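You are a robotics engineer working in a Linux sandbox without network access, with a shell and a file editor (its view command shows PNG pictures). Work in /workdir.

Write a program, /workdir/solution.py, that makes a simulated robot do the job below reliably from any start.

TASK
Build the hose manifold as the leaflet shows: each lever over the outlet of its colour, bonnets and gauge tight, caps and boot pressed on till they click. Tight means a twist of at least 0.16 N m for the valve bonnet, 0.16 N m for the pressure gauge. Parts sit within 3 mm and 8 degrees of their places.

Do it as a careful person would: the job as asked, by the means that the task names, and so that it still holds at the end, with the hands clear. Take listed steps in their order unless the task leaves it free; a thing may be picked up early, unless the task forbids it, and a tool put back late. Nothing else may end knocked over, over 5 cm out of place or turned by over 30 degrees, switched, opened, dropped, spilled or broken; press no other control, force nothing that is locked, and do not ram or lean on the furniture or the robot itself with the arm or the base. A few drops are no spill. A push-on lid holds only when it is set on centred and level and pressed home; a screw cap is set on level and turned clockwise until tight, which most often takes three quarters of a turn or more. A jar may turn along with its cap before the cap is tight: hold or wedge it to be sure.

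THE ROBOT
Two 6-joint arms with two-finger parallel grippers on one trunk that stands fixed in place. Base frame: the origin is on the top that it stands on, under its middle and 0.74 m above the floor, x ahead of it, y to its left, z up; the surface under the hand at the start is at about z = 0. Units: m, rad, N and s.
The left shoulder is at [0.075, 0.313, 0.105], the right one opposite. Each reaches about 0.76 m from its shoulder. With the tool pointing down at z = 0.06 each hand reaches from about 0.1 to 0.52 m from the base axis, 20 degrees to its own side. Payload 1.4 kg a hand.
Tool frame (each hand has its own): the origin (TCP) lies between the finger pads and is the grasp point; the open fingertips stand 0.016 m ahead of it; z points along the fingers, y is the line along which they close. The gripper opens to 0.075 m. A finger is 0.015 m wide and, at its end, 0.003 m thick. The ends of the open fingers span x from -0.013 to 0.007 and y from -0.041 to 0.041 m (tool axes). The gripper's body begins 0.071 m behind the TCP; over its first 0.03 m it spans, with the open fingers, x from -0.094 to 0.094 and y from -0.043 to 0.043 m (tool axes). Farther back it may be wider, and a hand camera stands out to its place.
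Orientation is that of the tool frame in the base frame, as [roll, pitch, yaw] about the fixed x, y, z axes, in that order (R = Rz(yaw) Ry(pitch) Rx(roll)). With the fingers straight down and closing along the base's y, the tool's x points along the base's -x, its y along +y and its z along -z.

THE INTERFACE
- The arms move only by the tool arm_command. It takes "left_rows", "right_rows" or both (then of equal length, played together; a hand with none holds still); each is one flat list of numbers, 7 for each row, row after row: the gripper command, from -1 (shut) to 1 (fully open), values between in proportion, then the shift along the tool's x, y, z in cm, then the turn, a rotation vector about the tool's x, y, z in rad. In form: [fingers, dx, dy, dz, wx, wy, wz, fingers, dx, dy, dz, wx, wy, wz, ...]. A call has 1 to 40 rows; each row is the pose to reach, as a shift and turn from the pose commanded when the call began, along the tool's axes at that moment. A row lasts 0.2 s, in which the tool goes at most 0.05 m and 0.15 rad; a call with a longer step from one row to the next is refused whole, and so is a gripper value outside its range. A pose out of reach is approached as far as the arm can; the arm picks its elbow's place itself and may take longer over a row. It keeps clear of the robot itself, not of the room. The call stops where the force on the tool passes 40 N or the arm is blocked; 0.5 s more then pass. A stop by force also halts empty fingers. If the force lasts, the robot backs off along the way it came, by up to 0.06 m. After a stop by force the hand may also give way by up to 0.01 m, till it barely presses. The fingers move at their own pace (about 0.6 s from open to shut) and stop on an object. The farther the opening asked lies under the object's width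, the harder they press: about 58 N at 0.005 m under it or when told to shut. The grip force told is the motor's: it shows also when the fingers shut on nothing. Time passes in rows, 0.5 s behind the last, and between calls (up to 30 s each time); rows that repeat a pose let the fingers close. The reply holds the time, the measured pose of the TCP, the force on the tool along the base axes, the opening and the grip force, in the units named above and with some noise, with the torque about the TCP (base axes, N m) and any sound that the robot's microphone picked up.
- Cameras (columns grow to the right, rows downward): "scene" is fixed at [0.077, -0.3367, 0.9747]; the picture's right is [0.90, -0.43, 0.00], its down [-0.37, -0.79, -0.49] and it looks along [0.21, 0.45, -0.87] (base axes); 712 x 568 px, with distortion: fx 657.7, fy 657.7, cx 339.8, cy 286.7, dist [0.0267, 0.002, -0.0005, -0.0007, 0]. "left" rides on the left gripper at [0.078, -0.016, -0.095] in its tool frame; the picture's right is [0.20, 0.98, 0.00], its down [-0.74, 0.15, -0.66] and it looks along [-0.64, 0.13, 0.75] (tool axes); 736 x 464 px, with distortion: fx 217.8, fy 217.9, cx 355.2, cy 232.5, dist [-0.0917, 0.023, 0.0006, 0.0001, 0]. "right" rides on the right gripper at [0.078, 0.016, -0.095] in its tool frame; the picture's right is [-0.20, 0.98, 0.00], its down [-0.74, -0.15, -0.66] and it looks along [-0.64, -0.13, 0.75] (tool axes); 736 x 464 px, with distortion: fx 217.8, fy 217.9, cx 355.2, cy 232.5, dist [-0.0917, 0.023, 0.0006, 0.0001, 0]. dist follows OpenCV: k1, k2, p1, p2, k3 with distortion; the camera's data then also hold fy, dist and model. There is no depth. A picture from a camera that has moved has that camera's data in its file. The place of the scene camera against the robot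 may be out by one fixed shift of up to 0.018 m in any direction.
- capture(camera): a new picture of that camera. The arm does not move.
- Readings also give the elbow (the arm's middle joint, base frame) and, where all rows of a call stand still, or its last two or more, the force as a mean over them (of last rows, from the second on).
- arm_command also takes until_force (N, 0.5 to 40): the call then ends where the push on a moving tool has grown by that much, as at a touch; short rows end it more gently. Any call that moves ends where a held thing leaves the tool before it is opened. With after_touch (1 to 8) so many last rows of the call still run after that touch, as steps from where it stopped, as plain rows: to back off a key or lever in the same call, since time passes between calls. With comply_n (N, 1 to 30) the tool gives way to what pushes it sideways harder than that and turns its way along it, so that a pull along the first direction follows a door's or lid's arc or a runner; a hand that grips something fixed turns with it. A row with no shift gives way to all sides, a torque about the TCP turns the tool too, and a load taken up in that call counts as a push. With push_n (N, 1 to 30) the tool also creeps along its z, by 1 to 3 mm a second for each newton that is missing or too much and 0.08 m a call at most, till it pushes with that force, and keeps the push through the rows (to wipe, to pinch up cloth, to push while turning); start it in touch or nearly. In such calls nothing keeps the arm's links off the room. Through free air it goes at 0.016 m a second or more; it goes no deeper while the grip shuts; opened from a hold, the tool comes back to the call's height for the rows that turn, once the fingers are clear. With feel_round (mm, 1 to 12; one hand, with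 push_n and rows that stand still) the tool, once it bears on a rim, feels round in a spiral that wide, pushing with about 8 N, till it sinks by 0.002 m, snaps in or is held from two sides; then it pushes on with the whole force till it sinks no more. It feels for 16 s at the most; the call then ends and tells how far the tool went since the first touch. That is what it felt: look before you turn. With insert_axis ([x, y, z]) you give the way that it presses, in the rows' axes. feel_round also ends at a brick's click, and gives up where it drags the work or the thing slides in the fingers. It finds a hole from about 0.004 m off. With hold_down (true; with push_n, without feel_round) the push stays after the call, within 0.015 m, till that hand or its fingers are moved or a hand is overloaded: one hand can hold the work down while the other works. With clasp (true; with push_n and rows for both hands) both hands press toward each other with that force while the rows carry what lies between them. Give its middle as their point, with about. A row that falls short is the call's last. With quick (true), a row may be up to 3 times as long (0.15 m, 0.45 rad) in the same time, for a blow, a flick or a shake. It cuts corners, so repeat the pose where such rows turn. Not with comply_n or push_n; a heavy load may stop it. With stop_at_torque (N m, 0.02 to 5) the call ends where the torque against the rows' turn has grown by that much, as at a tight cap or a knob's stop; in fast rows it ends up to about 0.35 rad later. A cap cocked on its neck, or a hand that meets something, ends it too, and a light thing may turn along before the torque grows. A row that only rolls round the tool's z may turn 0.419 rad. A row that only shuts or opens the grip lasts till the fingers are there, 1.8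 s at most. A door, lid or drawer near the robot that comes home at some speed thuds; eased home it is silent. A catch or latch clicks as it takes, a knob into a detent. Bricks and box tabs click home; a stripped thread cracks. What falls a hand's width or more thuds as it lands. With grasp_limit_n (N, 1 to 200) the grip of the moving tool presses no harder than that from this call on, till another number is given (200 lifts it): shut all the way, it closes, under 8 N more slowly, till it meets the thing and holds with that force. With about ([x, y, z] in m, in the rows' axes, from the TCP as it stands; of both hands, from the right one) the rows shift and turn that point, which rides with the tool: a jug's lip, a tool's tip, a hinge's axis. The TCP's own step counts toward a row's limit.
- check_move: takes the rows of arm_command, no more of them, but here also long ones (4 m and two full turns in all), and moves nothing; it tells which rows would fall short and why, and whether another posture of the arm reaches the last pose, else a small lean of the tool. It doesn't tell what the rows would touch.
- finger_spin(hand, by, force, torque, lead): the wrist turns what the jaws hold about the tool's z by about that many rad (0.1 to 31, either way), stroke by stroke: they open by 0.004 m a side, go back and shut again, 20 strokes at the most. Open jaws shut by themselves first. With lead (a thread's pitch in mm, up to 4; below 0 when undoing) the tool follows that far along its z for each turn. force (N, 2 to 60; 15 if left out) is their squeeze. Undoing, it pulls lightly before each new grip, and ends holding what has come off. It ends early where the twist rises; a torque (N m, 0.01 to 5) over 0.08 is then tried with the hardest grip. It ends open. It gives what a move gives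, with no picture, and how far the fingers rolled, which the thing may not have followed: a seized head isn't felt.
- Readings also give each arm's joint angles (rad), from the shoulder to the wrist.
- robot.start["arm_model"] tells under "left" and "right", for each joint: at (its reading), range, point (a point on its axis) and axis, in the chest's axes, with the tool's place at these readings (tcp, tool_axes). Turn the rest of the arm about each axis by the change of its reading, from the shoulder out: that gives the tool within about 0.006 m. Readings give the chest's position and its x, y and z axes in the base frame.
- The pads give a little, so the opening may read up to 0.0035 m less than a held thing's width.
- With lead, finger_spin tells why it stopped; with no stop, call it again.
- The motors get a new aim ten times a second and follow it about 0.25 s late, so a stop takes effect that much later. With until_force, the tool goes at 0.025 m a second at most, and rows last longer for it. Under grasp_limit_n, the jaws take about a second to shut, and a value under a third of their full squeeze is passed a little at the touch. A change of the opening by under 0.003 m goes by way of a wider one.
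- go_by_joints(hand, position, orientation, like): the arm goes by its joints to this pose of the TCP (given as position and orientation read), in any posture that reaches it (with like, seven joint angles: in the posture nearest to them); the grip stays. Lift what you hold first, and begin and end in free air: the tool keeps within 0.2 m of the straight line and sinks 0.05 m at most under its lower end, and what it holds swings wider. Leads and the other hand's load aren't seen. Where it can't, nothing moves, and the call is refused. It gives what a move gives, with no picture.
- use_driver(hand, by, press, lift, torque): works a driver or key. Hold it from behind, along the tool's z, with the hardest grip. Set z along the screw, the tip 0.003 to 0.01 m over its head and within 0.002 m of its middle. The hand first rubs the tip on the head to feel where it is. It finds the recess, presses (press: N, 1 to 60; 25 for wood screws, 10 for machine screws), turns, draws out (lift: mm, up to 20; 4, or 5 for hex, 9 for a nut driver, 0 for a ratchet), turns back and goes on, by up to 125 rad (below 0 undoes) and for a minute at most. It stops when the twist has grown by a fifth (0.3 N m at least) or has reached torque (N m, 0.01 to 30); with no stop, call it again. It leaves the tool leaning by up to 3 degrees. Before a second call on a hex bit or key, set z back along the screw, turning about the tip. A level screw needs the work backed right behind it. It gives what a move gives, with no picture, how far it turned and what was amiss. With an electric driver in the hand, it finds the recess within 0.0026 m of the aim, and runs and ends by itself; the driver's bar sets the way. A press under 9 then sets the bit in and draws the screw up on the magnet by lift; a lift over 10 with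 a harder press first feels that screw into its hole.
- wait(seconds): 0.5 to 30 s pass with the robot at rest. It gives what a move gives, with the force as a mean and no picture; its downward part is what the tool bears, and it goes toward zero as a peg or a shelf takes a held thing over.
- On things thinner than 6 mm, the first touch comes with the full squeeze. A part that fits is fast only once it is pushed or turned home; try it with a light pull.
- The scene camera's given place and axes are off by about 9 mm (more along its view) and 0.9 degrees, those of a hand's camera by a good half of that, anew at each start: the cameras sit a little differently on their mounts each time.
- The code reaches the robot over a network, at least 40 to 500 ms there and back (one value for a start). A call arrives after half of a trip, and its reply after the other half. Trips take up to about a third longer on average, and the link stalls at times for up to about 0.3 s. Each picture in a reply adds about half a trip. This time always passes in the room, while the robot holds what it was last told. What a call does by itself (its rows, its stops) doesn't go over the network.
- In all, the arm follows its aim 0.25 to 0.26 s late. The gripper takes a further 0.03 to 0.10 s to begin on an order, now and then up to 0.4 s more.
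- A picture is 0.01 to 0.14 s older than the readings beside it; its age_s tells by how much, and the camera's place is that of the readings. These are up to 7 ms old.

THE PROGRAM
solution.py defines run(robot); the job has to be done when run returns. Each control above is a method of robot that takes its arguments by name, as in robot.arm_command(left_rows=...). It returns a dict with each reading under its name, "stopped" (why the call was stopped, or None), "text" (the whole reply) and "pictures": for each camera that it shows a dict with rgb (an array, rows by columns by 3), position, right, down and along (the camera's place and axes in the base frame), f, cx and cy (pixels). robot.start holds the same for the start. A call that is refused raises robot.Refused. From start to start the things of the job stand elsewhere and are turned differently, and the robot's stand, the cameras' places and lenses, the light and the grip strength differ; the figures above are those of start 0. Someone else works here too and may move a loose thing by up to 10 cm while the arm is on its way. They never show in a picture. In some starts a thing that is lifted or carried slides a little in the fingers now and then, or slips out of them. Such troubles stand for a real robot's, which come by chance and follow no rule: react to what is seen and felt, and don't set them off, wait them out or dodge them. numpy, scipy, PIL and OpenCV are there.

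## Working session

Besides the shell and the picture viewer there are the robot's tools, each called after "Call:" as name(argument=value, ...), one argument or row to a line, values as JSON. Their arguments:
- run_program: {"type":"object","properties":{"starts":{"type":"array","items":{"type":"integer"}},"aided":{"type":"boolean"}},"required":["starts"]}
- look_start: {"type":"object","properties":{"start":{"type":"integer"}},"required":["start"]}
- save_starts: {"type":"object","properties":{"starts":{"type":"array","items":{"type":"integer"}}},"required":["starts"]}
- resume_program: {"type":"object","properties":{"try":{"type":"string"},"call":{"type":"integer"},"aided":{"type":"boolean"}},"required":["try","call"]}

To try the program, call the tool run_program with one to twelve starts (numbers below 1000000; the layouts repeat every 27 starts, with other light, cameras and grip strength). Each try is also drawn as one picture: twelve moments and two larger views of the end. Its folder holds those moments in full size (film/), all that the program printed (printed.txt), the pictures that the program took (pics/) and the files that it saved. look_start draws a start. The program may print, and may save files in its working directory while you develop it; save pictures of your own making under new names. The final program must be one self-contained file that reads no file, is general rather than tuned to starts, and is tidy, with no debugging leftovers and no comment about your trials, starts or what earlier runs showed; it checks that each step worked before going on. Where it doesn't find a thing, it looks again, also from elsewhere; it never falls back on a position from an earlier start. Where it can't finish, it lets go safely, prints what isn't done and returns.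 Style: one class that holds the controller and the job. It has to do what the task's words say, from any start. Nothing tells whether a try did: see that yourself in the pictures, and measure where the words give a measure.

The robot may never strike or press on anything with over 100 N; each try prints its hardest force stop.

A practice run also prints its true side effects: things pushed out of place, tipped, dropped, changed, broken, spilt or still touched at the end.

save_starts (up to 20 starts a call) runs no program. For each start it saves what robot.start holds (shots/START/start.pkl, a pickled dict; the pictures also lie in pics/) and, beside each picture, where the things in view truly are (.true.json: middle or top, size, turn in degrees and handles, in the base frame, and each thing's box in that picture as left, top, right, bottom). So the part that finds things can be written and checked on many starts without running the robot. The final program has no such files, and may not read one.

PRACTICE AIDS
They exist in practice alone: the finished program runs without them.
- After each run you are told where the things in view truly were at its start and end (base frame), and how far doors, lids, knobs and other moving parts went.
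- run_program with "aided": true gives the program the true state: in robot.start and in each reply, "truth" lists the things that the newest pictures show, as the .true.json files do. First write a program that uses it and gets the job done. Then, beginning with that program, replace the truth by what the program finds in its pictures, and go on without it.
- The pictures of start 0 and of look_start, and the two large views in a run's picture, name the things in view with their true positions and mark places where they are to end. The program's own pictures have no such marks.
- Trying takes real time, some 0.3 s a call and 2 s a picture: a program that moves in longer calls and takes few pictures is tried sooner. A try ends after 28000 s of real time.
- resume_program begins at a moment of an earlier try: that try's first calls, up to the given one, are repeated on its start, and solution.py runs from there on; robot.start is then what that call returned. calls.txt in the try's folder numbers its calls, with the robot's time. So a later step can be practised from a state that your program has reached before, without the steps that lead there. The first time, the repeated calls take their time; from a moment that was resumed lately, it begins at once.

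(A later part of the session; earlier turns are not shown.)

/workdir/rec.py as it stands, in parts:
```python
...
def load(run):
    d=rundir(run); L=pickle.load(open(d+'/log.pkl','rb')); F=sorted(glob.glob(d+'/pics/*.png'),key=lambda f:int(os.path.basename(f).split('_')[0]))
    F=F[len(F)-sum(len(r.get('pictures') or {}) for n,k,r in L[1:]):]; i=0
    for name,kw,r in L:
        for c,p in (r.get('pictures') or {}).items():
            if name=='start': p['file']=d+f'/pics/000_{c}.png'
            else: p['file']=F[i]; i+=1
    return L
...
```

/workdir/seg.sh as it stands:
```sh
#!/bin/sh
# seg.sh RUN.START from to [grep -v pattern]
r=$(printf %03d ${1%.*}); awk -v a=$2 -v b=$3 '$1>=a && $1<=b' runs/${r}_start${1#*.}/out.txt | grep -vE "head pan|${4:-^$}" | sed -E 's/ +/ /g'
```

Call:
run_program(
  starts=[168,169,166,156,173,176,177,178,180,181,185,188],
  aided=true,
)

```text
start 168: the program ran to its end; ended at 2199 s after 1181 calls; force stops 0; side effects: none; picture: runs/049_start168/film.png
truly, at the start (base frame, m): manifold body middle [0.454, 0.225, 0.04], turned 177.0 degrees; valve plug middle [0.171, 0.214, 0.052], turned -111.0 degrees; gland ring middle [0.53, 0.494, 0.007], turned 19.0 degrees; spacer collar middle [0.23, -0.12, 0.005], turned 72.0 degrees; valve lever middle [0.144, -0.003, 0.008], turned 161.0 degrees; valve plug middle [0.341, 0.538, 0.052], turned -95.0 degrees; gland ring middle [0.452, 0.375, 0.007], turned -88.0 degrees; spacer collar middle [0.323, 0.028, 0.005], turned 78.0 degrees; valve lever middle [0.276, 0.083, 0.008], turned 90.0 degrees; valve plug middle [0.677, 0.577, 0.052], turned 128.0 degrees; gland ring middle [0.63, 0.642, 0.007], turned 21.0 degrees; spacer collar middle [0.411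, -0.096, 0.005], turned 108.0 degrees; valve lever middle [0.449, 0.011, 0.008], turned -49.0 degrees; valve bonnet middle [0.311, 0.629, 0.011], turned -118.0 degrees; stem cap middle [0.291, -0.069, 0.007], turned -67.0 degrees; valve bonnet middle [0.443, 0.598, 0.011], turned -88.0 degrees
truly, at the end (base frame, m): manifold body middle [0.454, 0.225, 0.04], turned 177.0 degrees; spacer collar middle [0.361, 0.26, 0.088], turned 133.0 degrees; valve lever middle [0.552, 0.287, 0.099], turned 177.0 degrees; spacer collar middle [0.456, 0.255, 0.088], turned 119.0 degrees; valve lever middle [0.457, 0.293, 0.099], turned 177.0 degrees; spacer collar middle [0.551, 0.25, 0.088], turned 151.0 degrees; valve lever middle [0.363, 0.298, 0.099], turned 176.0 degrees; valve bonnet middle [0.361, 0.26, 0.073], turned -164.0 degrees; stem cap middle [0.55, 0.25, 0.118], turned -14.0 degrees; valve bonnet middle [0.456, 0.255, 0.073], turned -116.0 degrees; stem cap middle [0.455, 0.256, 0.118], turned 60.0 degrees; valve bonnet middle [0.551, 0.25, 0.073], turned 51.0 degrees; stem cap middle [0.361, 0.261, 0.118], turned 71.0 degrees; pressure gauge middle [0.452, 0.173, 0.089], turned -124.0 degrees; gauge boot middle [0.452, 0.173, 0.101], turned -37.0 degrees; gauge holder middle [0.27, 0.32, 0.01], turned -90.0 degrees

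start 169: the program ran to its end; ended at 2625 s after 1462 calls; force stops 0; side effects: none; picture: runs/049_start169/film.png
truly, at the start (base frame, m): manifold body middle [0.462, 0.313, 0.04], turned -87.0 degrees; valve plug middle [0.152, 0.332, 0.052], turned 139.0 degrees; gland ring middle [0.259, 0.173, 0.007], turned -87.0 degrees; spacer collar middle [0.32, 0.001, 0.005], turned 59.0 degrees; valve lever middle [0.375, 0.114, 0.008], turned 131.0 degrees; valve plug middle [0.359, 0.55, 0.052], turned 94.0 degrees; gland ring middle [0.534, 0.495, 0.007], turned -47.0 degrees; spacer collar middle [0.642, -0.021, 0.005], turned -151.0 degrees; valve lever middle [0.467, -0.093, 0.008], turned -94.0 degrees; valve plug middle [0.379, 0.485, 0.052], turned 140.0 degrees; gland ring middle [0.557, 0.752, 0.007], turned 110.0 degrees; spacer collar middle [0.626, -0.096, 0.005], turned -46.0 degrees; valve lever middle [0.483, 0.013, 0.008], turned 167.0 degrees; valve bonnet middle [0.338, 0.653, 0.011], turned -2.0 degrees; stem cap middle [0.373, -0.135, 0.007], turned 35.0 degrees; valve bonnet middle [0.702, 0.659, 0.011], turned 159.0 degrees
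truly, at the end (base frame, m): manifold body middle [0.462, 0.313, 0.04], turned -87.0 degrees; spacer collar middle [0.436, 0.216, 0.088], turned 91.0 degrees; valve lever middle [0.389, 0.404, 0.099], turned -87.0 degrees; spacer collar middle [0.431, 0.312, 0.088], turned -132.0 degrees; valve lever middle [0.395, 0.31, 0.099], turned -87.0 degrees; spacer collar middle [0.426, 0.406, 0.088], turned 138.0 degrees; valve lever middle [0.4, 0.215, 0.099], turned -87.0 degrees; valve bonnet middle [0.427, 0.407, 0.073], turned 69.0 degrees; stem cap middle [0.426, 0.406, 0.118], turned 105.0 degrees; valve bonnet middle [0.432, 0.312, 0.073], turned 101.0 degrees; stem cap middle [0.437, 0.216, 0.118], turned 2.0 degrees; valve bonnet middle [0.437, 0.217, 0.073], turned 40.0 degrees; stem cap middle [0.432, 0.311, 0.118], turned -60.0 degrees; pressure gauge middle [0.514, 0.316, 0.089], turned 121.0 degrees; gauge boot middle [0.514, 0.316, 0.101], turned 68.0 degrees; gauge holder middle [0.237, 0.372, 0.01], turned -70.0 degrees
bonnet: the bonnet slipped out of the fingers
bonnet: the bonnet could not be picked up
bonnet: the bonnet could not be picked up

start 166: the program ran to its end; ended at 1945 s after 1192 calls; force stops 0; side effects: none; picture: runs/049_start166/film.png
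truly, at the start (base frame, m): manifold body middle [0.44, 0.3, 0.04], turned -90.0 degrees; valve plug middle [0.463, 0.798, 0.052], turned -173.0 degrees; gland ring middle [0.444, 0.5, 0.007], turned -138.0 degrees; spacer collar middle [0.203, 0.316, 0.005], turned 74.0 degrees; valve lever middle [0.18, -0.148, 0.008], turned 12.0 degrees; valve plug middle [0.204, 0.438, 0.052], turned 48.0 degrees; gland ring middle [0.309, 0.582, 0.007], turned -152.0 degrees; spacer collar middle [0.242, 0.187, 0.005], turned 130.0 degrees; valve lever middle [0.349, -0.067, 0.008], turned 138.0 degrees; valve plug middle [0.583, 0.545, 0.052], turned 94.0 degrees; gland ring middle [0.361, 0.51, 0.007], turned 149.0 degrees; spacer collar middle [0.457, 0.128, 0.005], turned 13.0 degrees; valve lever middle [0.533, -0.184, 0.008], turned 87.0 degrees; valve bonnet middle [0.367, 0.782, 0.011], turned -83.0 degrees; stem cap middle [0.3, 0.123, 0.007], turned 140.0 degrees; valve bonnet middle [0.39, 0.601, 0.011], turned 142.0 degrees
truly, at the end (base frame, m): manifold body middle [0.44, 0.3, 0.04], turned -90.0 degrees; spacer collar middle [0.409, 0.3, 0.088], turned 19.0 degrees; valve lever middle [0.373, 0.394, 0.099], turned -89.0 degrees; spacer collar middle [0.41, 0.206, 0.088], turned 165.0 degrees; valve lever middle [0.372, 0.3, 0.099], turned -90.0 degrees; spacer collar middle [0.41, 0.395, 0.088], turned 158.0 degrees; valve lever middle [0.373, 0.205, 0.099], turned -90.0 degrees; valve bonnet middle [0.41, 0.395, 0.073], turned -111.0 degrees; stem cap middle [0.41, 0.206, 0.118], turned 161.0 degrees; valve bonnet middle [0.41, 0.205, 0.073], turned 100.0 degrees; stem cap middle [0.409, 0.3, 0.118], turned 76.0 degrees; valve bonnet middle [0.41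, 0.3, 0.073], turned -158.0 degrees; stem cap middle [0.411, 0.395, 0.118], turned 177.0 degrees; pressure gauge middle [0.492, 0.3, 0.089], turned 58.0 degrees; gauge boot middle [0.492, 0.3, 0.101], turned -39.0 degrees; gauge holder middle [0.27, 0.37, 0.01], turned -90.0 degrees

start 156: the program ran to its end; ended at 1933 s after 1185 calls; force stops 0; side effects: none; picture: runs/049_start156/film.png
truly, at the start (base frame, m): manifold body middle [0.409, 0.08, 0.04], turned -90.0 degrees; valve plug middle [0.443, 0.383, 0.052], turned -131.0 degrees; valve lever middle [0.457, -0.315, 0.008], turned 167.0 degrees; valve plug middle [0.228, 0.001, 0.052], turned 118.0 degrees; gland ring middle [0.48, 0.318, 0.007], turned -171.0 degrees; spacer collar middle [0.388, -0.255, 0.005], turned -36.0 degrees; valve lever middle [0.231, -0.46, 0.008], turned -55.0 degrees; valve plug middle [0.258, 0.19, 0.052], turned 57.0 degrees; gland ring middle [0.544, 0.401, 0.007], turned 20.0 degrees; spacer collar middle [0.225, -0.325, 0.005], turned 82.0 degrees; valve lever middle [0.027, -0.133, 0.008], turned -51.0 degrees; valve bonnet middle [0.244, 0.37, 0.011], turned -116.0 degrees; stem cap middle [0.461, -0.43, 0.007], turned -56.0 degrees; valve bonnet middle [0.358, 0.369, 0.011], turned 52.0 degrees; stem cap middle [0.152, -0.019, 0.007], turned 4.0 degrees; valve bonnet middle [0.39, 0.274, 0.011], turned -17.0 degrees
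truly, at the end (base frame, m): manifold body middle [0.409, 0.08, 0.04], turned -90.0 degrees; spacer collar middle [0.379, -0.015, 0.088], turned -126.0 degrees; valve lever middle [0.343, 0.176, 0.099], turned -91.0 degrees; spacer collar middle [0.379, 0.08, 0.088], turned 47.0 degrees; valve lever middle [0.342, 0.081, 0.099], turned -90.0 degrees; spacer collar middle [0.38, 0.175, 0.088], turned -160.0 degrees; valve lever middle [0.342, -0.015, 0.099], turned -90.0 degrees; valve bonnet middle [0.379, 0.08, 0.073], turned -169.0 degrees; stem cap middle [0.38, 0.175, 0.118], turned 91.0 degrees; valve bonnet middle [0.379, -0.015, 0.073], turned 12.0 degrees; stem cap middle [0.379, -0.015, 0.118], turned 33.0 degrees; valve bonnet middle [0.38, 0.175, 0.073], turned -6.0 degrees; stem cap middle [0.379, 0.08, 0.118], turned 112.0 degrees; pressure gauge middle [0.461, 0.08, 0.089], turned -66.0 degrees; gauge boot middle [0.461, 0.08, 0.101], turned 45.0 degrees; gauge holder middle [0.22, 0.12, 0.01], turned -90.0 degrees

start 173: the program ran to its end; ended at 1916 s after 1164 calls; force stops 0; side effects: none; picture: runs/049_start173/film.png
truly, at the start (base frame, m): manifold body middle [0.393, 0.239, 0.04], turned -92.0 degrees; valve plug middle [0.398, 0.581, 0.052], turned -178.0 degrees; gland ring middle [0.341, 0.534, 0.007], turned -5.0 degrees; spacer collar middle [0.163, 0.093, 0.005], turned 152.0 degrees; valve lever middle [0.514, -0.102, 0.008], turned -9.0 degrees; valve plug middle [0.365, 0.435, 0.052], turned 55.0 degrees; gland ring middle [0.258, 0.66, 0.007], turned -40.0 degrees; spacer collar middle [0.371, -0.047, 0.005], turned 118.0 degrees; valve lever middle [0.406, -0.139, 0.008], turned -3.0 degrees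; valve plug middle [0.254, 0.481, 0.052], turned 5.0 degrees; gland ring middle [0.4, 0.501, 0.007], turned -153.0 degrees; spacer collar middle [0.313, -0.185, 0.005], turned -79.0 degrees; valve lever middle [0.309, 0.046, 0.008], turned 91.0 degrees; valve bonnet middle [0.273, 0.55, 0.011], turned -78.0 degrees; stem cap middle [0.165, 0.234, 0.007], turned -35.0 degrees; valve bonnet middle [0.573, 0.546, 0.011], turned 104.0 degrees
truly, at the end (base frame, m): manifold body middle [0.393, 0.239, 0.04], turned -92.0 degrees; spacer collar middle [0.367, 0.335, 0.088], turned -138.0 degrees; valve lever middle [0.329, 0.336, 0.099], turned -92.0 degrees; spacer collar middle [0.36, 0.146, 0.088], turned 140.0 degrees; valve lever middle [0.327, 0.242, 0.099], turned -92.0 degrees; spacer collar middle [0.363, 0.24, 0.088], turned -30.0 degrees; valve lever middle [0.323, 0.147, 0.099], turned -92.0 degrees; valve bonnet middle [0.36, 0.146, 0.073], turned -135.0 degrees; stem cap middle [0.366, 0.335, 0.118], turned -29.0 degrees; valve bonnet middle [0.367, 0.335, 0.073], turned 103.0 degrees; stem cap middle [0.364, 0.24, 0.118], turned -156.0 degrees; valve bonnet middle [0.363, 0.24, 0.073], turned -132.0 degrees; stem cap middle [0.361, 0.145, 0.118], turned -15.0 degrees; pressure gauge middle [0.445, 0.238, 0.089], turned 20.0 degrees; gauge boot middle [0.445, 0.238, 0.101], turned -86.0 degrees; gauge holder middle [0.22, 0.32, 0.01], turned -90.0 degrees
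ring: the ring would not go on

start 176: the program ran to its end; ended at 1925 s after 1163 calls; force stops 0; side effects: none; picture: runs/049_start176/film.png
truly, at the start (base frame, m): manifold body middle [0.449, 0.231, 0.04], turned -86.0 degrees; valve plug middle [0.333, 0.428, 0.052], turned 169.0 degrees; gland ring middle [0.569, 0.614, 0.007], turned 105.0 degrees; spacer collar middle [0.215, 0.02, 0.005], turned 155.0 degrees; valve lever middle [0.416, -0.158, 0.008], turned 128.0 degrees; valve plug middle [0.284, 0.104, 0.052], turned -19.0 degrees; gland ring middle [0.213, 0.669, 0.007], turned 67.0 degrees; spacer collar middle [0.192, 0.232, 0.005], turned -79.0 degrees; valve lever middle [0.352, -0.331, 0.008], turned 6.0 degrees; valve plug middle [0.619, 0.457, 0.052], turned 179.0 degrees; gland ring middle [0.348, 0.612, 0.007], turned -163.0 degrees; spacer collar middle [0.269, 0.013, 0.005], turned -137.0 degrees; valve lever middle [0.532, -0.085, 0.008], turned -131.0 degrees; valve bonnet middle [0.183, 0.326, 0.011], turned -140.0 degrees; stem cap middle [0.457, -0.291, 0.007], turned 31.0 degrees; valve bonnet middle [0.543, 0.467, 0.011], turned 144.0 degrees
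truly, at the end (base frame, m): manifold body middle [0.449, 0.231, 0.04], turned -86.0 degrees; spacer collar middle [0.426, 0.134, 0.088], turned 175.0 degrees; valve lever middle [0.374, 0.321, 0.099], turned -86.0 degrees; spacer collar middle [0.412, 0.324, 0.088], turned -81.0 degrees; valve lever middle [0.381, 0.227, 0.099], turned -86.0 degrees; spacer collar middle [0.418, 0.23, 0.088], turned -94.0 degrees; valve lever middle [0.389, 0.132, 0.1], turned -86.0 degrees; valve bonnet middle [0.412, 0.324, 0.073], turned -170.0 degrees; stem cap middle [0.411, 0.324, 0.118], turned -172.0 degrees; valve bonnet middle [0.419, 0.229, 0.073], turned 131.0 degrees; stem cap middle [0.418, 0.23, 0.118], turned -92.0 degrees; valve bonnet middle [0.426, 0.134, 0.073], turned 137.0 degrees; stem cap middle [0.426, 0.134, 0.118], turned -149.0 degrees; pressure gauge middle [0.501, 0.235, 0.089], turned -27.0 degrees; gauge boot middle [0.501, 0.235, 0.101], turned -65.0 degrees; gauge holder middle [0.27, 0.27, 0.01], turned -90.0 degrees
plug: the plug slipped out of the fingers

start 177: the program ran to its end; ended at 2531 s after 2773 calls; force stops 0; side effects: none; picture: runs/049_start177/film.png
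truly, at the start (base frame, m): manifold body middle [0.452, 0.356, 0.04], turned -86.0 degrees; valve plug middle [0.484, 0.563, 0.052], turned 142.0 degrees; gland ring middle [0.12, 0.496, 0.007], turned -35.0 degrees; spacer collar middle [0.415, -0.117, 0.005], turned 103.0 degrees; valve lever middle [0.617, 0.024, 0.008], turned 172.0 degrees; valve plug middle [0.293, 0.483, 0.052], turned 106.0 degrees; gland ring middle [0.545, 0.618, 0.007], turned -167.0 degrees; spacer collar middle [0.152, 0.315, 0.005], turned 152.0 degrees; valve lever middle [0.277, -0.032, 0.008], turned 104.0 degrees; valve plug middle [0.175, 0.397, 0.052], turned -37.0 degrees; gland ring middle [0.221, 0.579, 0.007], turned -37.0 degrees; spacer collar middle [0.368, 0.132, 0.005], turned 159.0 degrees; valve lever middle [0.516, 0.064, 0.008], turned -110.0 degrees; valve bonnet middle [0.309, 0.615, 0.011], turned -127.0 degrees; stem cap middle [0.124, -0.098, 0.007], turned 71.0 degrees; valve bonnet middle [0.443, 0.659, 0.011], turned 177.0 degrees
truly, at the end (base frame, m): manifold body middle [0.452, 0.356, 0.04], turned -86.0 degrees; valve plug middle [0.43, 0.259, 0.068], turned 104.0 degrees; spacer collar middle [0.429, 0.258, 0.088], turned 147.0 degrees; valve lever middle [0.617, 0.024, 0.008], turned 172.0 degrees; valve plug middle [0.415, 0.448, 0.068], turned 90.0 degrees; spacer collar middle [0.152, 0.315, 0.005], turned 152.0 degrees; valve lever middle [0.277, -0.032, 0.008], turned 104.0 degrees; valve plug middle [0.422, 0.353, 0.068], turned -85.0 degrees; spacer collar middle [0.415, 0.447, 0.088], turned -149.0 degrees; valve lever middle [0.516, 0.064, 0.008], turned -110.0 degrees; valve bonnet middle [0.415, 0.448, 0.073], turned -138.0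 degrees; stem cap middle [0.124, -0.098, 0.007], turned 71.0 degrees; valve bonnet middle [0.429, 0.259, 0.073], turned 145.0 degrees; stem cap middle [0.468, -0.065, 0.007], turned 170.0 degrees; valve bonnet middle [0.422, 0.353, 0.073], turned -39.0 degrees; stem cap middle [0.287, -0.144, 0.007], turned -162.0 degrees
collar: the arm was stopped on its way
collar: the hand found nothing to bear on
collar: the hand found nothing to bear on
collar: the hand found nothing to bear on
collar: the hand found nothing to bear on
collar: the hand found nothing to bear on
collar: the hand found nothing to bear on

start 178: the program ran to its end; ended at 2051 s after 1046 calls; force stops 0; side effects: none; picture: runs/049_start178/film.png
truly, at the start (base frame, m): manifold body middle [0.466, 0.201, 0.04], turned -96.0 degrees; valve plug middle [0.287, 0.119, 0.052], turned 151.0 degrees; gland ring middle [0.331, 0.445, 0.007], turned -48.0 degrees; spacer collar middle [0.218, -0.09, 0.005], turned 89.0 degrees; valve lever middle [0.44, -0.109, 0.008], turned -88.0 degrees; valve plug middle [0.362, 0.658, 0.052], turned 107.0 degrees; spacer collar middle [0.154, 0.106, 0.005], turned 125.0 degrees; valve lever middle [0.356, -0.147, 0.008], turned -6.0 degrees; valve plug middle [0.415, 0.406, 0.052], turned 25.0 degrees; gland ring middle [0.292, 0.192, 0.007], turned 144.0 degrees; spacer collar middle [0.386, 0.026, 0.005], turned 9.0 degrees; valve lever middle [0.178, -0.032, 0.008], turned -93.0 degrees; valve bonnet middle [0.111, 0.533, 0.011], turned 97.0 degrees; valve bonnet middle [0.541, 0.41, 0.011], turned -7.0 degrees; stem cap middle [0.306, -0.089, 0.007], turned 30.0 degrees; valve bonnet middle [0.465, 0.621, 0.011], turned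 9.0 degrees
truly, at the end (base frame, m): manifold body middle [0.466, 0.201, 0.04], turned -96.0 degrees; spacer collar middle [0.436, 0.204, 0.088], turned 141.0 degrees; valve lever middle [0.41, 0.303, 0.099], turned -96.0 degrees; spacer collar middle [0.425, 0.11, 0.088], turned 160.0 degrees; valve lever middle [0.399, 0.209, 0.099], turned -96.0 degrees; spacer collar middle [0.447, 0.299, 0.088], turned -24.0 degrees; valve lever middle [0.388, 0.115, 0.099], turned -97.0 degrees; valve bonnet middle [0.426, 0.11, 0.073], turned 11.0 degrees; stem cap middle [0.447, 0.298, 0.118], turned 142.0 degrees; valve bonnet middle [0.436, 0.204, 0.073], turned -16.0 degrees; stem cap middle [0.436, 0.205, 0.118], turned 72.0 degrees; valve bonnet middle [0.447, 0.298, 0.073], turned -12.0 degrees; stem cap middle [0.425, 0.11, 0.118], turned 125.0 degrees; pressure gauge middle [0.518, 0.195, 0.089], turned 138.0 degrees; gauge boot middle [0.518, 0.195, 0.101], turned 143.0 degrees; gauge holder middle [0.27, 0.27, 0.01], turned -90.0 degrees

start 180: the program ran to its end; ended at 2660 s after 1416 calls; force stops 0; side effects: none; picture: runs/049_start180/film.png
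truly, at the start (base frame, m): manifold body middle [0.455, 0.087, 0.04], turned -87.0 degrees; valve plug middle [0.304, 0.296, 0.052], turned -77.0 degrees; gland ring middle [0.557, 0.365, 0.007], turned -138.0 degrees; spacer collar middle [0.384, -0.213, 0.005], turned -90.0 degrees; valve lever middle [0.372, -0.348, 0.008], turned 151.0 degrees; valve plug middle [0.2, 0.049, 0.052], turned -12.0 degrees; gland ring middle [0.271, 0.424, 0.007], turned 170.0 degrees; spacer collar middle [0.556, -0.161, 0.005], turned 103.0 degrees; valve lever middle [0.24, -0.084, 0.008], turned 137.0 degrees; valve plug middle [0.459, 0.354, 0.052], turned 112.0 degrees; gland ring middle [0.515, 0.518, 0.007], turned 164.0 degrees; spacer collar middle [0.193, -0.259, 0.005], turned 57.0 degrees; valve lever middle [0.508, -0.343, 0.008], turned -81.0 degrees; valve bonnet middle [0.438, 0.268, 0.011], turned -10.0 degrees; stem cap middle [0.236, -0.17, 0.007], turned 115.0 degrees; valve bonnet middle [0.627, 0.531, 0.011], turned -102.0 degrees
truly, at the end (base frame, m): manifold body middle [0.456, 0.087, 0.04], turned -87.0 degrees; spacer collar middle [0.425, 0.086, 0.088], turned 16.0 degrees; valve lever middle [0.383, 0.179, 0.099], turned -87.0 degrees; spacer collar middle [0.42, 0.181, 0.089], turned -147.0 degrees; valve lever middle [0.388, 0.084, 0.099], turned -87.0 degrees; spacer collar middle [0.43, -0.009, 0.088], turned 94.0 degrees; valve lever middle [0.393, -0.011, 0.099], turned -87.0 degrees; valve bonnet middle [0.426, 0.086, 0.073], turned 72.0 degrees; stem cap middle [0.43, -0.009, 0.118], turned 144.0 degrees; valve bonnet middle [0.421, 0.18, 0.073], turned -125.0 degrees; stem cap middle [0.425, 0.085, 0.118], turned -57.0 degrees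; valve bonnet middle [0.43, -0.009, 0.073], turned -109.0 degrees; stem cap middle [0.421, 0.181, 0.118], turned -10.0 degrees; pressure gauge middle [0.507, 0.09, 0.089], turned 20.0 degrees; gauge boot middle [0.508, 0.09, 0.101], turned -158.0 degrees; gauge holder middle [0.27, 0.17, 0.01], turned -90.0 degrees
blue lever: the blue lever would not go on

start 181: the program ran to its end; ended at 2285 s after 1445 calls; force stops 0; side effects: none; picture: runs/049_start181/film.png
truly, at the start (base frame, m): manifold body middle [0.483, 0.142, 0.04], turned -88.0 degrees; valve plug middle [0.482, 0.389, 0.052], turned 26.0 degrees; gland ring middle [0.268, 0.313, 0.007], turned 76.0 degrees; spacer collar middle [0.256, 0.114, 0.005], turned -36.0 degrees; valve lever middle [0.145, -0.209, 0.008], turned -110.0 degrees; valve plug middle [0.616, 0.576, 0.052], turned 84.0 degrees; gland ring middle [0.262, 0.51, 0.007], turned -88.0 degrees; spacer collar middle [0.316, -0.234, 0.005], turned -119.0 degrees; valve lever middle [0.283, 0.015, 0.008], turned -136.0 degrees; valve plug middle [0.512, 0.327, 0.052], turned -23.0 degrees; gland ring middle [0.463, 0.535, 0.007], turned 70.0 degrees; spacer collar middle [0.42, -0.14, 0.005], turned 141.0 degrees; valve lever middle [0.586, -0.15, 0.008], turned -95.0 degrees; valve bonnet middle [0.183, 0.284, 0.011], turned 120.0 degrees; stem cap middle [0.2, -0.037, 0.007], turned 145.0 degrees; valve bonnet middle [0.362, 0.341, 0.011], turned 25.0 degrees
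truly, at the end (base frame, m): manifold body middle [0.483, 0.142, 0.04], turned -88.0 degrees; spacer collar middle [0.456, 0.047, 0.088], turned -22.0 degrees; valve lever middle [0.413, 0.235, 0.099], turned -88.0 degrees; spacer collar middle [0.45, 0.236, 0.088], turned 19.0 degrees; valve lever middle [0.416, 0.14, 0.099], turned -88.0 degrees; spacer collar middle [0.453, 0.142, 0.088], turned 168.0 degrees; valve lever middle [0.418, 0.046, 0.099], turned -89.0 degrees; valve bonnet middle [0.45, 0.237, 0.073], turned 106.0 degrees; stem cap middle [0.456, 0.046, 0.118], turned -179.0 degrees; valve bonnet middle [0.456, 0.047, 0.073], turned 1.0 degrees; stem cap middle [0.453, 0.141, 0.118], turned 13.0 degrees; valve bonnet middle [0.453, 0.142, 0.073], turned 119.0 degrees; stem cap middle [0.45, 0.236, 0.118], turned 70.0 degrees; pressure gauge middle [0.535, 0.144, 0.089], turned -66.0 degrees; gauge boot middle [0.535, 0.144, 0.101], turned 25.0 degrees; gauge holder middle [0.27, 0.22, 0.01], turned -90.0 degrees
collar: the fingers did not get hold of the collar
blue lever: the blue lever slipped out of the fingers

start 185: the program ran to its end; ended at 2362 s after 1362 calls; force stops 0; side effects: none; picture: runs/049_start185/film.png
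truly, at the start (base frame, m): manifold body middle [0.46, 0.263, 0.04], turned -85.0 degrees; valve plug middle [0.122, 0.418, 0.052], turned -31.0 degrees; gland ring middle [0.236, 0.485, 0.007], turned 77.0 degrees; spacer collar middle [0.181, 0.334, 0.005], turned -115.0 degrees; valve lever middle [0.374, 0.081, 0.008], turned 110.0 degrees; valve plug middle [0.167, 0.561, 0.052], turned 171.0 degrees; gland ring middle [0.357, 0.445, 0.007], turned -16.0 degrees; spacer collar middle [0.529, 0.096, 0.005], turned -11.0 degrees; valve lever middle [0.683, -0.003, 0.008], turned 154.0 degrees; valve plug middle [0.516, 0.767, 0.052], turned 135.0 degrees; gland ring middle [0.319, 0.688, 0.007], turned 166.0 degrees; spacer collar middle [0.401, -0.042, 0.005], turned -174.0 degrees; valve lever middle [0.499, -0.136, 0.008], turned -87.0 degrees; valve bonnet middle [0.54, 0.55, 0.011], turned 130.0 degrees; stem cap middle [0.316, 0.162, 0.007], turned 67.0 degrees; valve bonnet middle [0.358, 0.547, 0.011], turned 55.0 degrees
truly, at the end (base frame, m): manifold body middle [0.46, 0.263, 0.04], turned -85.0 degrees; spacer collar middle [0.423, 0.356, 0.088], turned -168.0 degrees; valve lever middle [0.386, 0.353, 0.099], turned -86.0 degrees; spacer collar middle [0.43, 0.261, 0.088], turned 66.0 degrees; valve lever middle [0.393, 0.257, 0.099], turned -85.0 degrees; spacer collar middle [0.438, 0.167, 0.088], turned -149.0 degrees; valve lever middle [0.401, 0.164, 0.099], turned -85.0 degrees; valve bonnet middle [0.423, 0.356, 0.073], turned 129.0 degrees; stem cap middle [0.423, 0.356, 0.118], turned 75.0 degrees; valve bonnet middle [0.438, 0.166, 0.073], turned 11.0 degrees; stem cap middle [0.43, 0.26, 0.118], turned 167.0 degrees; valve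 bonnet middle [0.43, 0.261, 0.073], turned 163.0 degrees; stem cap middle [0.438, 0.167, 0.118], turned 96.0 degrees; pressure gauge middle [0.512, 0.267, 0.089], turned -27.0 degrees; gauge boot middle [0.513, 0.267, 0.101], turned 15.0 degrees; gauge holder middle [0.27, 0.37, 0.01], turned -90.0 degrees
boot: the boot would not go on

start 188: the program ran to its end; ended at 2262 s after 1237 calls; force stops 1, the hardest at 40 N; side effects: none; picture: runs/049_start188/film.png
truly, at the start (base frame, m): manifold body middle [0.463, 0.206, 0.04], turned -90.0 degrees; valve plug middle [0.319, 0.565, 0.052], turned -86.0 degrees; gland ring middle [0.518, 0.374, 0.007], turned -12.0 degrees; spacer collar middle [0.39, -0.235, 0.005], turned -120.0 degrees; valve lever middle [0.324, -0.104, 0.008], turned -172.0 degrees; valve plug middle [0.256, 0.569, 0.052], turned 99.0 degrees; gland ring middle [0.378, 0.517, 0.007], turned 87.0 degrees; spacer collar middle [0.313, -0.273, 0.005], turned 35.0 degrees; valve lever middle [0.433, -0.176, 0.008], turned -92.0 degrees; valve plug middle [0.512, 0.448, 0.052], turned 130.0 degrees; gland ring middle [0.528, 0.562, 0.007], turned 178.0 degrees; spacer collar middle [0.442, 0.014, 0.005], turned 13.0 degrees; valve lever middle [0.608, -0.04, 0.008], turned -28.0 degrees; valve bonnet middle [0.226, 0.41, 0.011], turned 11.0 degrees; stem cap middle [0.507, -0.224, 0.007], turned 95.0 degrees; valve bonnet middle [0.432, 0.446, 0.011], turned -38.0 degrees
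truly, at the end (base frame, m): manifold body middle [0.463, 0.207, 0.04], turned -90.0 degrees; spacer collar middle [0.433, 0.206, 0.088], turned 9.0 degrees; valve lever middle [0.395, 0.301, 0.099], turned -90.0 degrees; spacer collar middle [0.432, 0.302, 0.089], turned -179.0 degrees; valve lever middle [0.396, 0.206, 0.099], turned -90.0 degrees; spacer collar middle [0.433, 0.111, 0.088], turned 1.0 degrees; valve lever middle [0.396, 0.111, 0.099], turned -90.0 degrees; valve bonnet middle [0.433, 0.206, 0.073], turned -38.0 degrees; stem cap middle [0.433, 0.206, 0.118], turned -139.0 degrees; valve bonnet middle [0.434, 0.111, 0.073], turned -71.0 degrees; stem cap middle [0.433, 0.111, 0.118], turned -66.0 degrees; valve bonnet middle [0.433, 0.301, 0.073], turned -86.0 degrees; stem cap middle [0.432, 0.301, 0.118], turned 86.0 degrees; pressure gauge middle [0.515, 0.207, 0.089], turned 124.0 degrees; gauge boot middle [0.516, 0.206, 0.101], turned 84.0 degrees; gauge holder middle [0.27, 0.27, 0.01], turned -90.0 degrees
```

```bash
cd /workdir; n=$(grep -n "===== collar" runs/049_start177/out.txt | tail -1 | cut -d: -f1); tail -n +$n runs/049_start177/out.txt | grep -v "check " | sed -E 's/ +/ /g' | cut -c1-170 | head -70; grep -c "check " runs/049_start177/out.txt
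```

```text
773 ===== collar yellow t=1359 real=2090
975 pick collar left [146.5 316.3 4.5] yaw 30 tilt -8 skew 0 room 9 relay
976 TROUBLE the arm was stopped on its way
982 station 0.71 [1.1 -1.7 0.0]
982 CHECK collar 0.19 [0.0 0.0 0.9] heading 0.0 0.19 0.16 0.13 0.09 0.03
982 TRUTH collar [0.415, 0.447, 0.088] -149 0 [0.084, 0.093]
984 station 0.70 [-0.3 0.7 0.0]
984 CHECK collar 0.32 [-0.2 -0.0 -8.2] heading 0.0 0.32 0.24 0.20 0.15 0.09
984 TRUTH collar [0.415, 0.447, 0.088] -149 0 [0.084, 0.093]
986 station 0.71 [0.8 -1.2 0.0]
986 CHECK collar 0.19 [0.1 0.2 8.7] heading 0.0 0.16 0.19 0.17 0.04 0.06
986 TRUTH collar [0.415, 0.447, 0.088] -149 0 [0.084, 0.093]
1263 pick collar left [146.5 316.3 4.5] yaw 15 tilt -20 skew 0 room 3 relay
1265 look1 [-1.1 -0.6 0.0] 0.77
1267 look2 [1.5 1.0 0.0] 0.71 depth z 4.5
1270 steer 3 [-0.2 -0.1 -1.0]
1271 touch 0.001538 0.001767 [150.4 317.0 12.4]
1272 touch 0.001538 0.001535 [148.5 316.6 10.9]
1273 touch 0.001538 0.001842 [146.2 315.8 9.0]
1274 touch 0.001538 0.001665 [144.2 315.0 7.3]
1275 touch 0.001538 0.001487 [142.5 314.5 5.9]
1276 touch 0.001538 0.001722 [140.0 313.5 4.1]
1276 TROUBLE the hand found nothing to bear on
1280 station 0.78 [-0.8 -0.1 -0.0]
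1280 CHECK collar 0.17 [0.0 0.0 1.1] heading 0.0 0.17 0.17 0.13 0.13 0.08
1280 TRUTH collar [0.415, 0.447, 0.088] -149 0 [0.084, 0.093]
1282 station 0.69 [0.1 0.8 0.0]
1282 CHECK collar 0.34 [-0.3 -0.0 -8.2] heading 0.0 0.34 0.22 0.23 0.08 0.08
1282 TRUTH collar [0.415, 0.447, 0.088] -149 0 [0.084, 0.093]
1284 station 0.73 [0.8 -1.1 -0.0]
1284 CHECK collar 0.23 [0.2 0.1 8.5] heading 0.0 0.23 0.23 0.21 0.05 0.05
1284 TRUTH collar [0.415, 0.447, 0.088] -149 0 [0.084, 0.093]
1561 pick collar left [146.5 315.8 4.5] yaw 15 tilt -20 skew 0 room 3 relay
1563 look1 [-1.1 -0.3 0.0] 0.73
1565 look2 [1.2 1.1 0.0] 0.75 depth z 4.1
1572 steer 7 [0.2 0.5 -2.4]
1573 touch 0.001523 0.001482 [150.7 316.6 13.8]
1574 touch 0.001523 0.001602 [149.0 316.0 12.2]
1575 touch 0.001523 0.001831 [146.8 315.3 10.4]
1576 touch 0.001523 0.00146 [145.1 314.9 9.0]
1577 touch 0.001523 0.001456 [142.9 314.0 7.5]
1578 touch 0.001523 0.001557 [141.1 313.4 5.9]
1578 TROUBLE the hand found nothing to bear on
1582 station 0.71 [-0.5 -0.0 0.0]
1582 CHECK collar 0.14 [0.0 -0.0 8.7] heading 0.0 0.14 0.14 0.07 0.12 -0.03
1582 TRUTH collar [0.415, 0.447, 0.088] -149 0 [0.084, 0.093]
1584 station 0.74 [-0.3 0.9 0.0]
1584 CHECK collar 0.33 [-0.3 -0.0 -8.5] heading 0.0 0.33 0.22 0.23 0.10 0.11
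1584 TRUTH collar [0.415, 0.447, 0.088] -149 0 [0.084, 0.093]
1586 station 0.74 [0.4 -0.9 -0.0]
1586 CHECK collar 0.19 [0.1 0.2 8.5] heading 0.0 0.17 0.19 0.17 0.02 0.06
1586 TRUTH collar [0.415, 0.447, 0.088] -149 0 [0.084, 0.093]
1863 pick collar left [146.4 315.7 4.5] yaw 15 tilt -20 skew 0 room 3 relay
1865 look1 [-0.9 -0.0 0.0] 0.73
1867 look2 [1.1 0.9 0.0] 0.74 depth z 4.1
1870 steer 3 [-0.4 0.6 1.0]
1871 touch 0.001533 0.001509 [151.0 316.5 10.3]
1872 touch 0.001533 0.00144 [149.4 316.0 8.9]
1873 touch 0.001533 0.001225 [147.6 315.4 7.7]
1874 touch 0.001533 0.001544 [145.8 314.9 6.1]
1875 touch 0.001533 0.001358 [144.0 314.4 4.8]
1876 touch 0.001533 0.001449 [141.9 313.7 3.3]
1876 TROUBLE the hand found nothing to bear on
1880 station 0.75 [-0.3 -0.0 -0.0]
1880 CHECK collar 0.16 [-0.1 -0.0 9.4] heading 0.0 0.16 0.16 0.16 0.10 -0.03
1880 TRUTH collar [0.415, 0.447, 0.088] -149 0 [0.084, 0.093]
1882 station 0.72 [-0.2 1.1 0.0]
1882 CHECK collar 0.35 [-0.1 -0.1 -8.5] heading 0.0 0.35 0.23 0.25 0.11 0.14
1882 TRUTH collar [0.415, 0.447, 0.088] -149 0 [0.084, 0.093]
1884 station 0.72 [0.3 -1.3 -0.0]
1913
```

```bash
cd /workdir; n=$(grep -n "slipped" runs/049_start169/out.txt | head -1 | cut -d: -f1); tail -n +$((n-12)) runs/049_start169/out.txt | grep -vE "check |steer|CHECK|TRUTH plug|station" | sed -E 's/ +/ /g' | cut -c1-130 | head -60
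```

```text
373 TRUTH ring [0.432, 0.311, 0.071] 73 0 [0.064, 0.078]
373 == checkpoint ring_yellow
373 ===== bonnet blue t=462 real=1015
373 pick bonnet left [347.9 652.0 10.7] yaw 0 tilt 10 skew 0 room 29 direct
375 look1 [0.2 -0.9 0.0] 0.92
377 look2 [0.6 0.1 0.0] 0.80 depth z -0.2
380 width 0.0507 [2.1 0.0 10.8]
382 held 0.69 [2.5 0.4 11.1] axis [20.6 -0.8]
383 >> stopped in row 8 (left hand): the held thing left the tool; the commanded pose is now the measured one
383 TROUBLE the bonnet slipped out of the fingers
390 TRUTH bonnet [0.367, 0.646, 0.011] -11 0 [0.0, 0.022]
392 TRUTH bonnet [0.367, 0.646, 0.011] -11 0 [0.0, 0.022]
394 TRUTH bonnet [0.367, 0.646, 0.011] -11 0 [0.0, 0.022]
394 pick bonnet left [302.9 543.0 10.7] yaw 0 tilt 10 skew 0 room 45 direct
396 look1 [-0.7 0.8 0.0] 0.93
398 look2 failed
400 look1 [-0.8 0.4 0.0] 0.93
402 look2 failed
402 look2 [0.0 0.0 0.0] 0.93 depth z -0.6
404 width 0.051 [1.3 -0.0 10.0]
406 held 0.75 [1.3 0.3 10.0] axis [-10.5 -8.8]
408 held 0.72 [1.6 0.4 10.1] axis [-44.4 16.8]
413 held 0.63 [1.4 0.3 10.0] axis [-0.6 -1.1]
415 peck bonnet 93 0 (0, 0) [-0.2 -0.5 -6.2] lag [18.1]
417 held 0.67 [1.3 0.0 10.0] axis [0.3 8.2]
418 peck bonnet 72 0 (0, 0) [1.0 -0.6 -4.6] lag [23.1]
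419 twisted [0.2 -0.7 0.4] [9.7, -1.7, 2.9]
421 pull 0.3 [9.0, -1.6, -7.3]
423 screw bonnet 12 60 -60
427 stroke 0.33 0.11 [0.7 -0.2 -0.5]
431 stroke 0.65 0.09 [0.8 -0.4 -1.0]
435 stroke 0.98 0.07 [0.4 0.5 -0.2]
439 stroke 1.31 0.06 [0.6 -0.3 -0.4]
443 stroke 1.64 0.13 [0.7 -0.3 -1.1]
447 stroke 1.97 0.13 [1.0 -0.8 0.1]
451 stroke 2.30 0.08 [0.7 -0.4 -0.7]
455 stroke 2.62 0.19 [0.9 -0.4 -0.4]
459 >> stopped in row 25 (left hand): the torque grew by the amount asked; the commanded pose is now the measured one
460 more 0.49 0.2
461 more 0.74 0.3
461 tight after 2.88 turns
465 TRUTH bonnet [0.367, 0.646, 0.011] -11 0 [0.0, 0.022]
465 == checkpoint bonnet_blue
465 ===== bonnet green t=654 real=1298
465 pick bonnet left [376.2 645.0 10.7] yaw 0 tilt 43 skew 0 room 14 relay
469 look1 [-0.5 -0.6 -0.0] 0.91
472 look2 failed
474 look1 [-0.6 -0.2 0.0] 0.87
477 look2 failed
477 look2 [0.1 0.1 0.0] 0.87 depth z 20.4
481 width 0.0507 [-4.5 0.1 -8.6]
483 held 0.84 [-5.1 0.5 -9.5] axis [30.8 26.9]
483 put down bonnet [140.0 620.0 25.3] -90 [-970.1 242.5 0.0]
486 held 0.87 [-5.1 0.5 -9.5] axis [-967.1 251.7]
488 touch 0.005322 0.003168 [124.6 621.8 33.8]
489 touch 0.005322 0.003979 [123.8 620.8 29.8]
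490 touch 0.005322 0.0001515 [123.8 620.9 29.6]
491 TRUTH bonnet [0.117, 0.621, 0.03] -107 93 [-0.006, 0.066]
493 pick bonnet left [123.5 621.4 25.3] yaw -93 tilt 43 skew 0 room 6 relay
495 look1 [-19.4 -8.3 0.0] 0.67
```

```bash
cd /workdir; ./seg.sh 49.169 493 900 "check |steer|CHECK|TRUTH plug|station|touch|stroke|held|peck" | cut -c1-110 | awk '/===== gauge/{exit}1' | head -90; python3 - <<'E'
from rec import *
L=load('49.177'); print(L[976][0],L[976][2]['text'][:900])
E
```

```text
493 pick bonnet left [123.5 621.4 25.3] yaw -93 tilt 43 skew 0 room 6 relay
495 look1 [-19.4 -8.3 0.0] 0.67
495 pick bonnet left [124.9 607.8 25.3] yaw 88 tilt 46 skew 0 room 13 relay
497 look1 [18.7 -4.8 0.0] 0.88
497 pick bonnet left [122.9 608.5 25.3] yaw 86 tilt -47 skew 0 room 12 relay
499 look1 [-18.4 5.1 -0.0] 0.82
499 pick bonnet left [125.2 608.1 25.3] yaw 87 tilt 46 skew 0 room 13 relay
501 look1 [18.3 -5.4 0.0] 0.88
501 pick bonnet left [122.8 608.3 25.3] yaw 86 tilt -47 skew 0 room 12 relay
503 look1 [-18.9 5.8 -0.0] 0.81
503 pick bonnet left [124.6 608.6 25.3] yaw -93 tilt -47 skew 0 room 12 relay
506 look1 [-4.3 1.7 0.0] 0.68
508 look2 [20.5 -4.7 0.0] 0.66 depth z 25.9
511 width 0.0507 [-4.1 0.0 -10.2]
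513 put down bonnet [160.0 600.0 25.7] -67 [834.5 -551.0 -0.1]
521 TRUTH bonnet [0.161, 0.588, 0.032] 52 93 [-0.005, 0.068]
523 pick bonnet left [170.9 587.9 25.7] yaw 78 tilt 46 skew 0 room 13 relay
525 look1 [14.4 -18.2 -0.4] 0.80
525 pick bonnet left [167.5 581.6 25.3] yaw 77 tilt -47 skew 0 room 9 relay
527 look1 [-15.0 10.4 -0.0] 0.79
527 pick bonnet left [170.3 580.1 25.3] yaw 78 tilt 46 skew 0 room 13 relay
529 look1 [15.5 -10.7 0.0] 0.74
529 pick bonnet left [168.0 581.3 25.3] yaw 77 tilt -47 skew 0 room 9 relay
531 look1 [-15.6 10.7 -0.0] 0.75
531 pick bonnet left [170.2 580.1 25.3] yaw -102 tilt -47 skew 0 room 12 relay
534 look1 [14.4 -9.1 0.0] 0.93
534 pick bonnet left [166.7 582.7 25.3] yaw 77 tilt -47 skew 0 room 10 relay
537 look1 [-14.4 9.7 0.0] 0.81
537 pick bonnet left [170.2 580.7 25.3] yaw 78 tilt 46 skew 0 room 13 relay
539 look1 [15.7 -10.9 0.0] 0.80
539 TROUBLE the bonnet could not be picked up
543 TRUTH bonnet [0.159, 0.581, 0.026] 57 90 [-0.011, 0.063]
545 TRUTH bonnet [0.159, 0.581, 0.026] 57 90 [-0.011, 0.063]
547 TRUTH bonnet [0.159, 0.581, 0.026] 57 90 [-0.011, 0.063]
547 pick bonnet left [168.0 581.6 25.3] yaw 77 tilt -47 skew 0 room 10 relay
549 look1 [-15.9 11.1 -0.0] 0.81
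549 pick bonnet left [170.0 580.9 25.3] yaw -102 tilt -47 skew 0 room 12 relay
552 look1 [15.2 -9.7 0.0] 0.91
552 pick bonnet left [167.2 582.9 25.3] yaw 77 tilt -47 skew 0 room 10 relay
555 look1 [-15.3 10.0 0.0] 0.82
555 pick bonnet left [169.8 581.2 25.3] yaw 78 tilt 46 skew 0 room 13 relay
557 look1 [16.4 -11.1 0.0] 0.80
557 pick bonnet left [168.3 581.8 25.3] yaw 78 tilt 10 skew 0 room 51 relay
559 look1 [0.2 0.8 -0.0] 0.84
561 look2 [-0.4 0.1 0.0] 0.72 depth z 25.4
564 width 0.0513 [8.9 0.1 -7.6]
566 put down bonnet [140.0 620.0 25.4] 165 [718.9 -695.1 0.2]
568 SLID
574 TRUTH bonnet [0.135, 0.608, 0.026] -132 89 [-0.011, 0.062]
576 pick bonnet left [145.2 609.1 25.4] yaw 61 tilt 46 skew 0 room 13 relay
578 look1 [4.8 4.2 -0.1] 0.84
581 look2 [3.1 -0.9 -0.0] 0.81 depth z 24.9
585 width 0.0513 [-11.5 0.4 3.1]
587 put down bonnet [140.0 620.0 0.0] -75 [0.0 0.0 1000.0]
593 TRUTH bonnet [0.126, 0.615, 0.021] 112 2 [0.008, 0.033]
595 pick bonnet left [133.9 616.4 10.7] yaw 0 tilt 10 skew 0 room 64 direct
597 look1 [-0.7 -3.7 -0.0] 0.84
599 look2 [0.7 -0.1 0.0] 0.88 depth z 0.4
601 width 0.0507 [1.9 -0.0 11.0]
615 twisted [0.5 -0.6 0.4] [8.2, 3.3, 3.0]
617 pull 0.3 [8.8, 3.3, -6.4]
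619 screw bonnet 12 60 -60
655 >> stopped in row 25 (left hand): the torque grew by the amount asked; the commanded pose is now the measu
656 more 0.46 0.3
657 more 0.77 0.4
657 tight after 2.88 turns
661 TRUTH bonnet [0.427, 0.407, 0.073] 69 0 [0.062, 0.084]
661 == checkpoint bonnet_green
661 ===== bonnet yellow t=1180 real=1910
661 drag bonnet left [712.6 659.2 10.7] [-78.8 -43.4 0.0] [787.4 433.4 -438.4]
665 gone
665 drag bonnet left [713.1 656.1 10.7] [-79.0 -43.1 0.0] [789.1 430.2 -438.4]
667 look1 [-0.8 1.3 0.0] 0.88
675 on top [0.7 8.2 23.8]
675 TRUTH bonnet [0.702, 0.659, 0.011] 159 0 [0.0, 0.022]
676 >> stopped in row 28 (left hand): the arm was blocked (hand on something outside); the commanded pose is n
676 dragged to [-77.7 -43.7 -1.3] [0.0, 0.3, 0.5]
678 pick bonnet left [634.7 613.6 10.7] yaw 0 tilt 46 skew 0 room 7 relay
682 look1 [0.2 4.6 -0.0] 0.80
685 look2 [-3.9 -2.0 0.0] 0.73 depth z 21.0
689 width 0.0503 [-4.7 -0.0 -9.7]
691 put down bonnet [140.0 620.0 25.3] 75 [874.3 -485.4 0.0]
699 TRUTH bonnet [0.143, 0.606, 0.026] -121 93 [-0.011, 0.063]
701 pick bonnet left [152.4 608.3 25.3] yaw 78 tilt 46 skew 0 room 13 relay
703 look1 [15.5 -23.0 0.0] 0.80
703 pick bonnet left [149.2 595.7 25.3] yaw 78 tilt -47 skew 0 room 9 relay
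705 look1 [-18.7 9.8 -0.0] 0.82
705 pick bonnet left [149.2 595.2 25.3] yaw 78 tilt 46 skew 0 room 13 relay
707 look1 [18.3 -10.0 0.0] 0.77
707 pick bonnet left [148.8 595.5 25.3] yaw 78 tilt -47 skew 0 room 9 relay
arm_command time: 1454.0
left_position: [0.1503, 0.3114, 0.1371]
left_orientation: [-3.056, -0.042, -2.407]
left_wrist_force: [0.5, 1.0, 2.0]
left_torque: [-0.04, -0.13, -0.04]
left_width: 0.0478
left_gripper_force: 0.1
left_joint angles: [-0.44, -0.543, 0.0, 2.18, 1.52, 1.478, 0.297]
left_elbow: [-0.0452, 0.25, 0.331]
left hand out of reach, approached as far as the arm can: row 21 (row 21: the arm would meet the robot's body; short by 0.004 m and 0.07 rad)
right_position: [0.2625, -0.4693, 0.1846]
right_orientation: [-3.14, 0.243, 2.443]
right_wrist_force: [0.1, -0.1, 1.0]
right_torque: [0.03, -0.03, -0.02]
right_width: 0.075
right_gripper_force: 0.1
right_joint angles: [-0.695, -0.061, 0.0, 1.632, 1.328, 1.574, 0.003]
right_elbow: [0.0631, -0.3019, 0.3691]
left joints allow a turn about the tool's z of: [1.222, 0.0]
chest position: [0.0002, -0.0, 0.1049]
chest axes: [[1.0, 0.0, 0.0], [0.0, 1.0, 0
```

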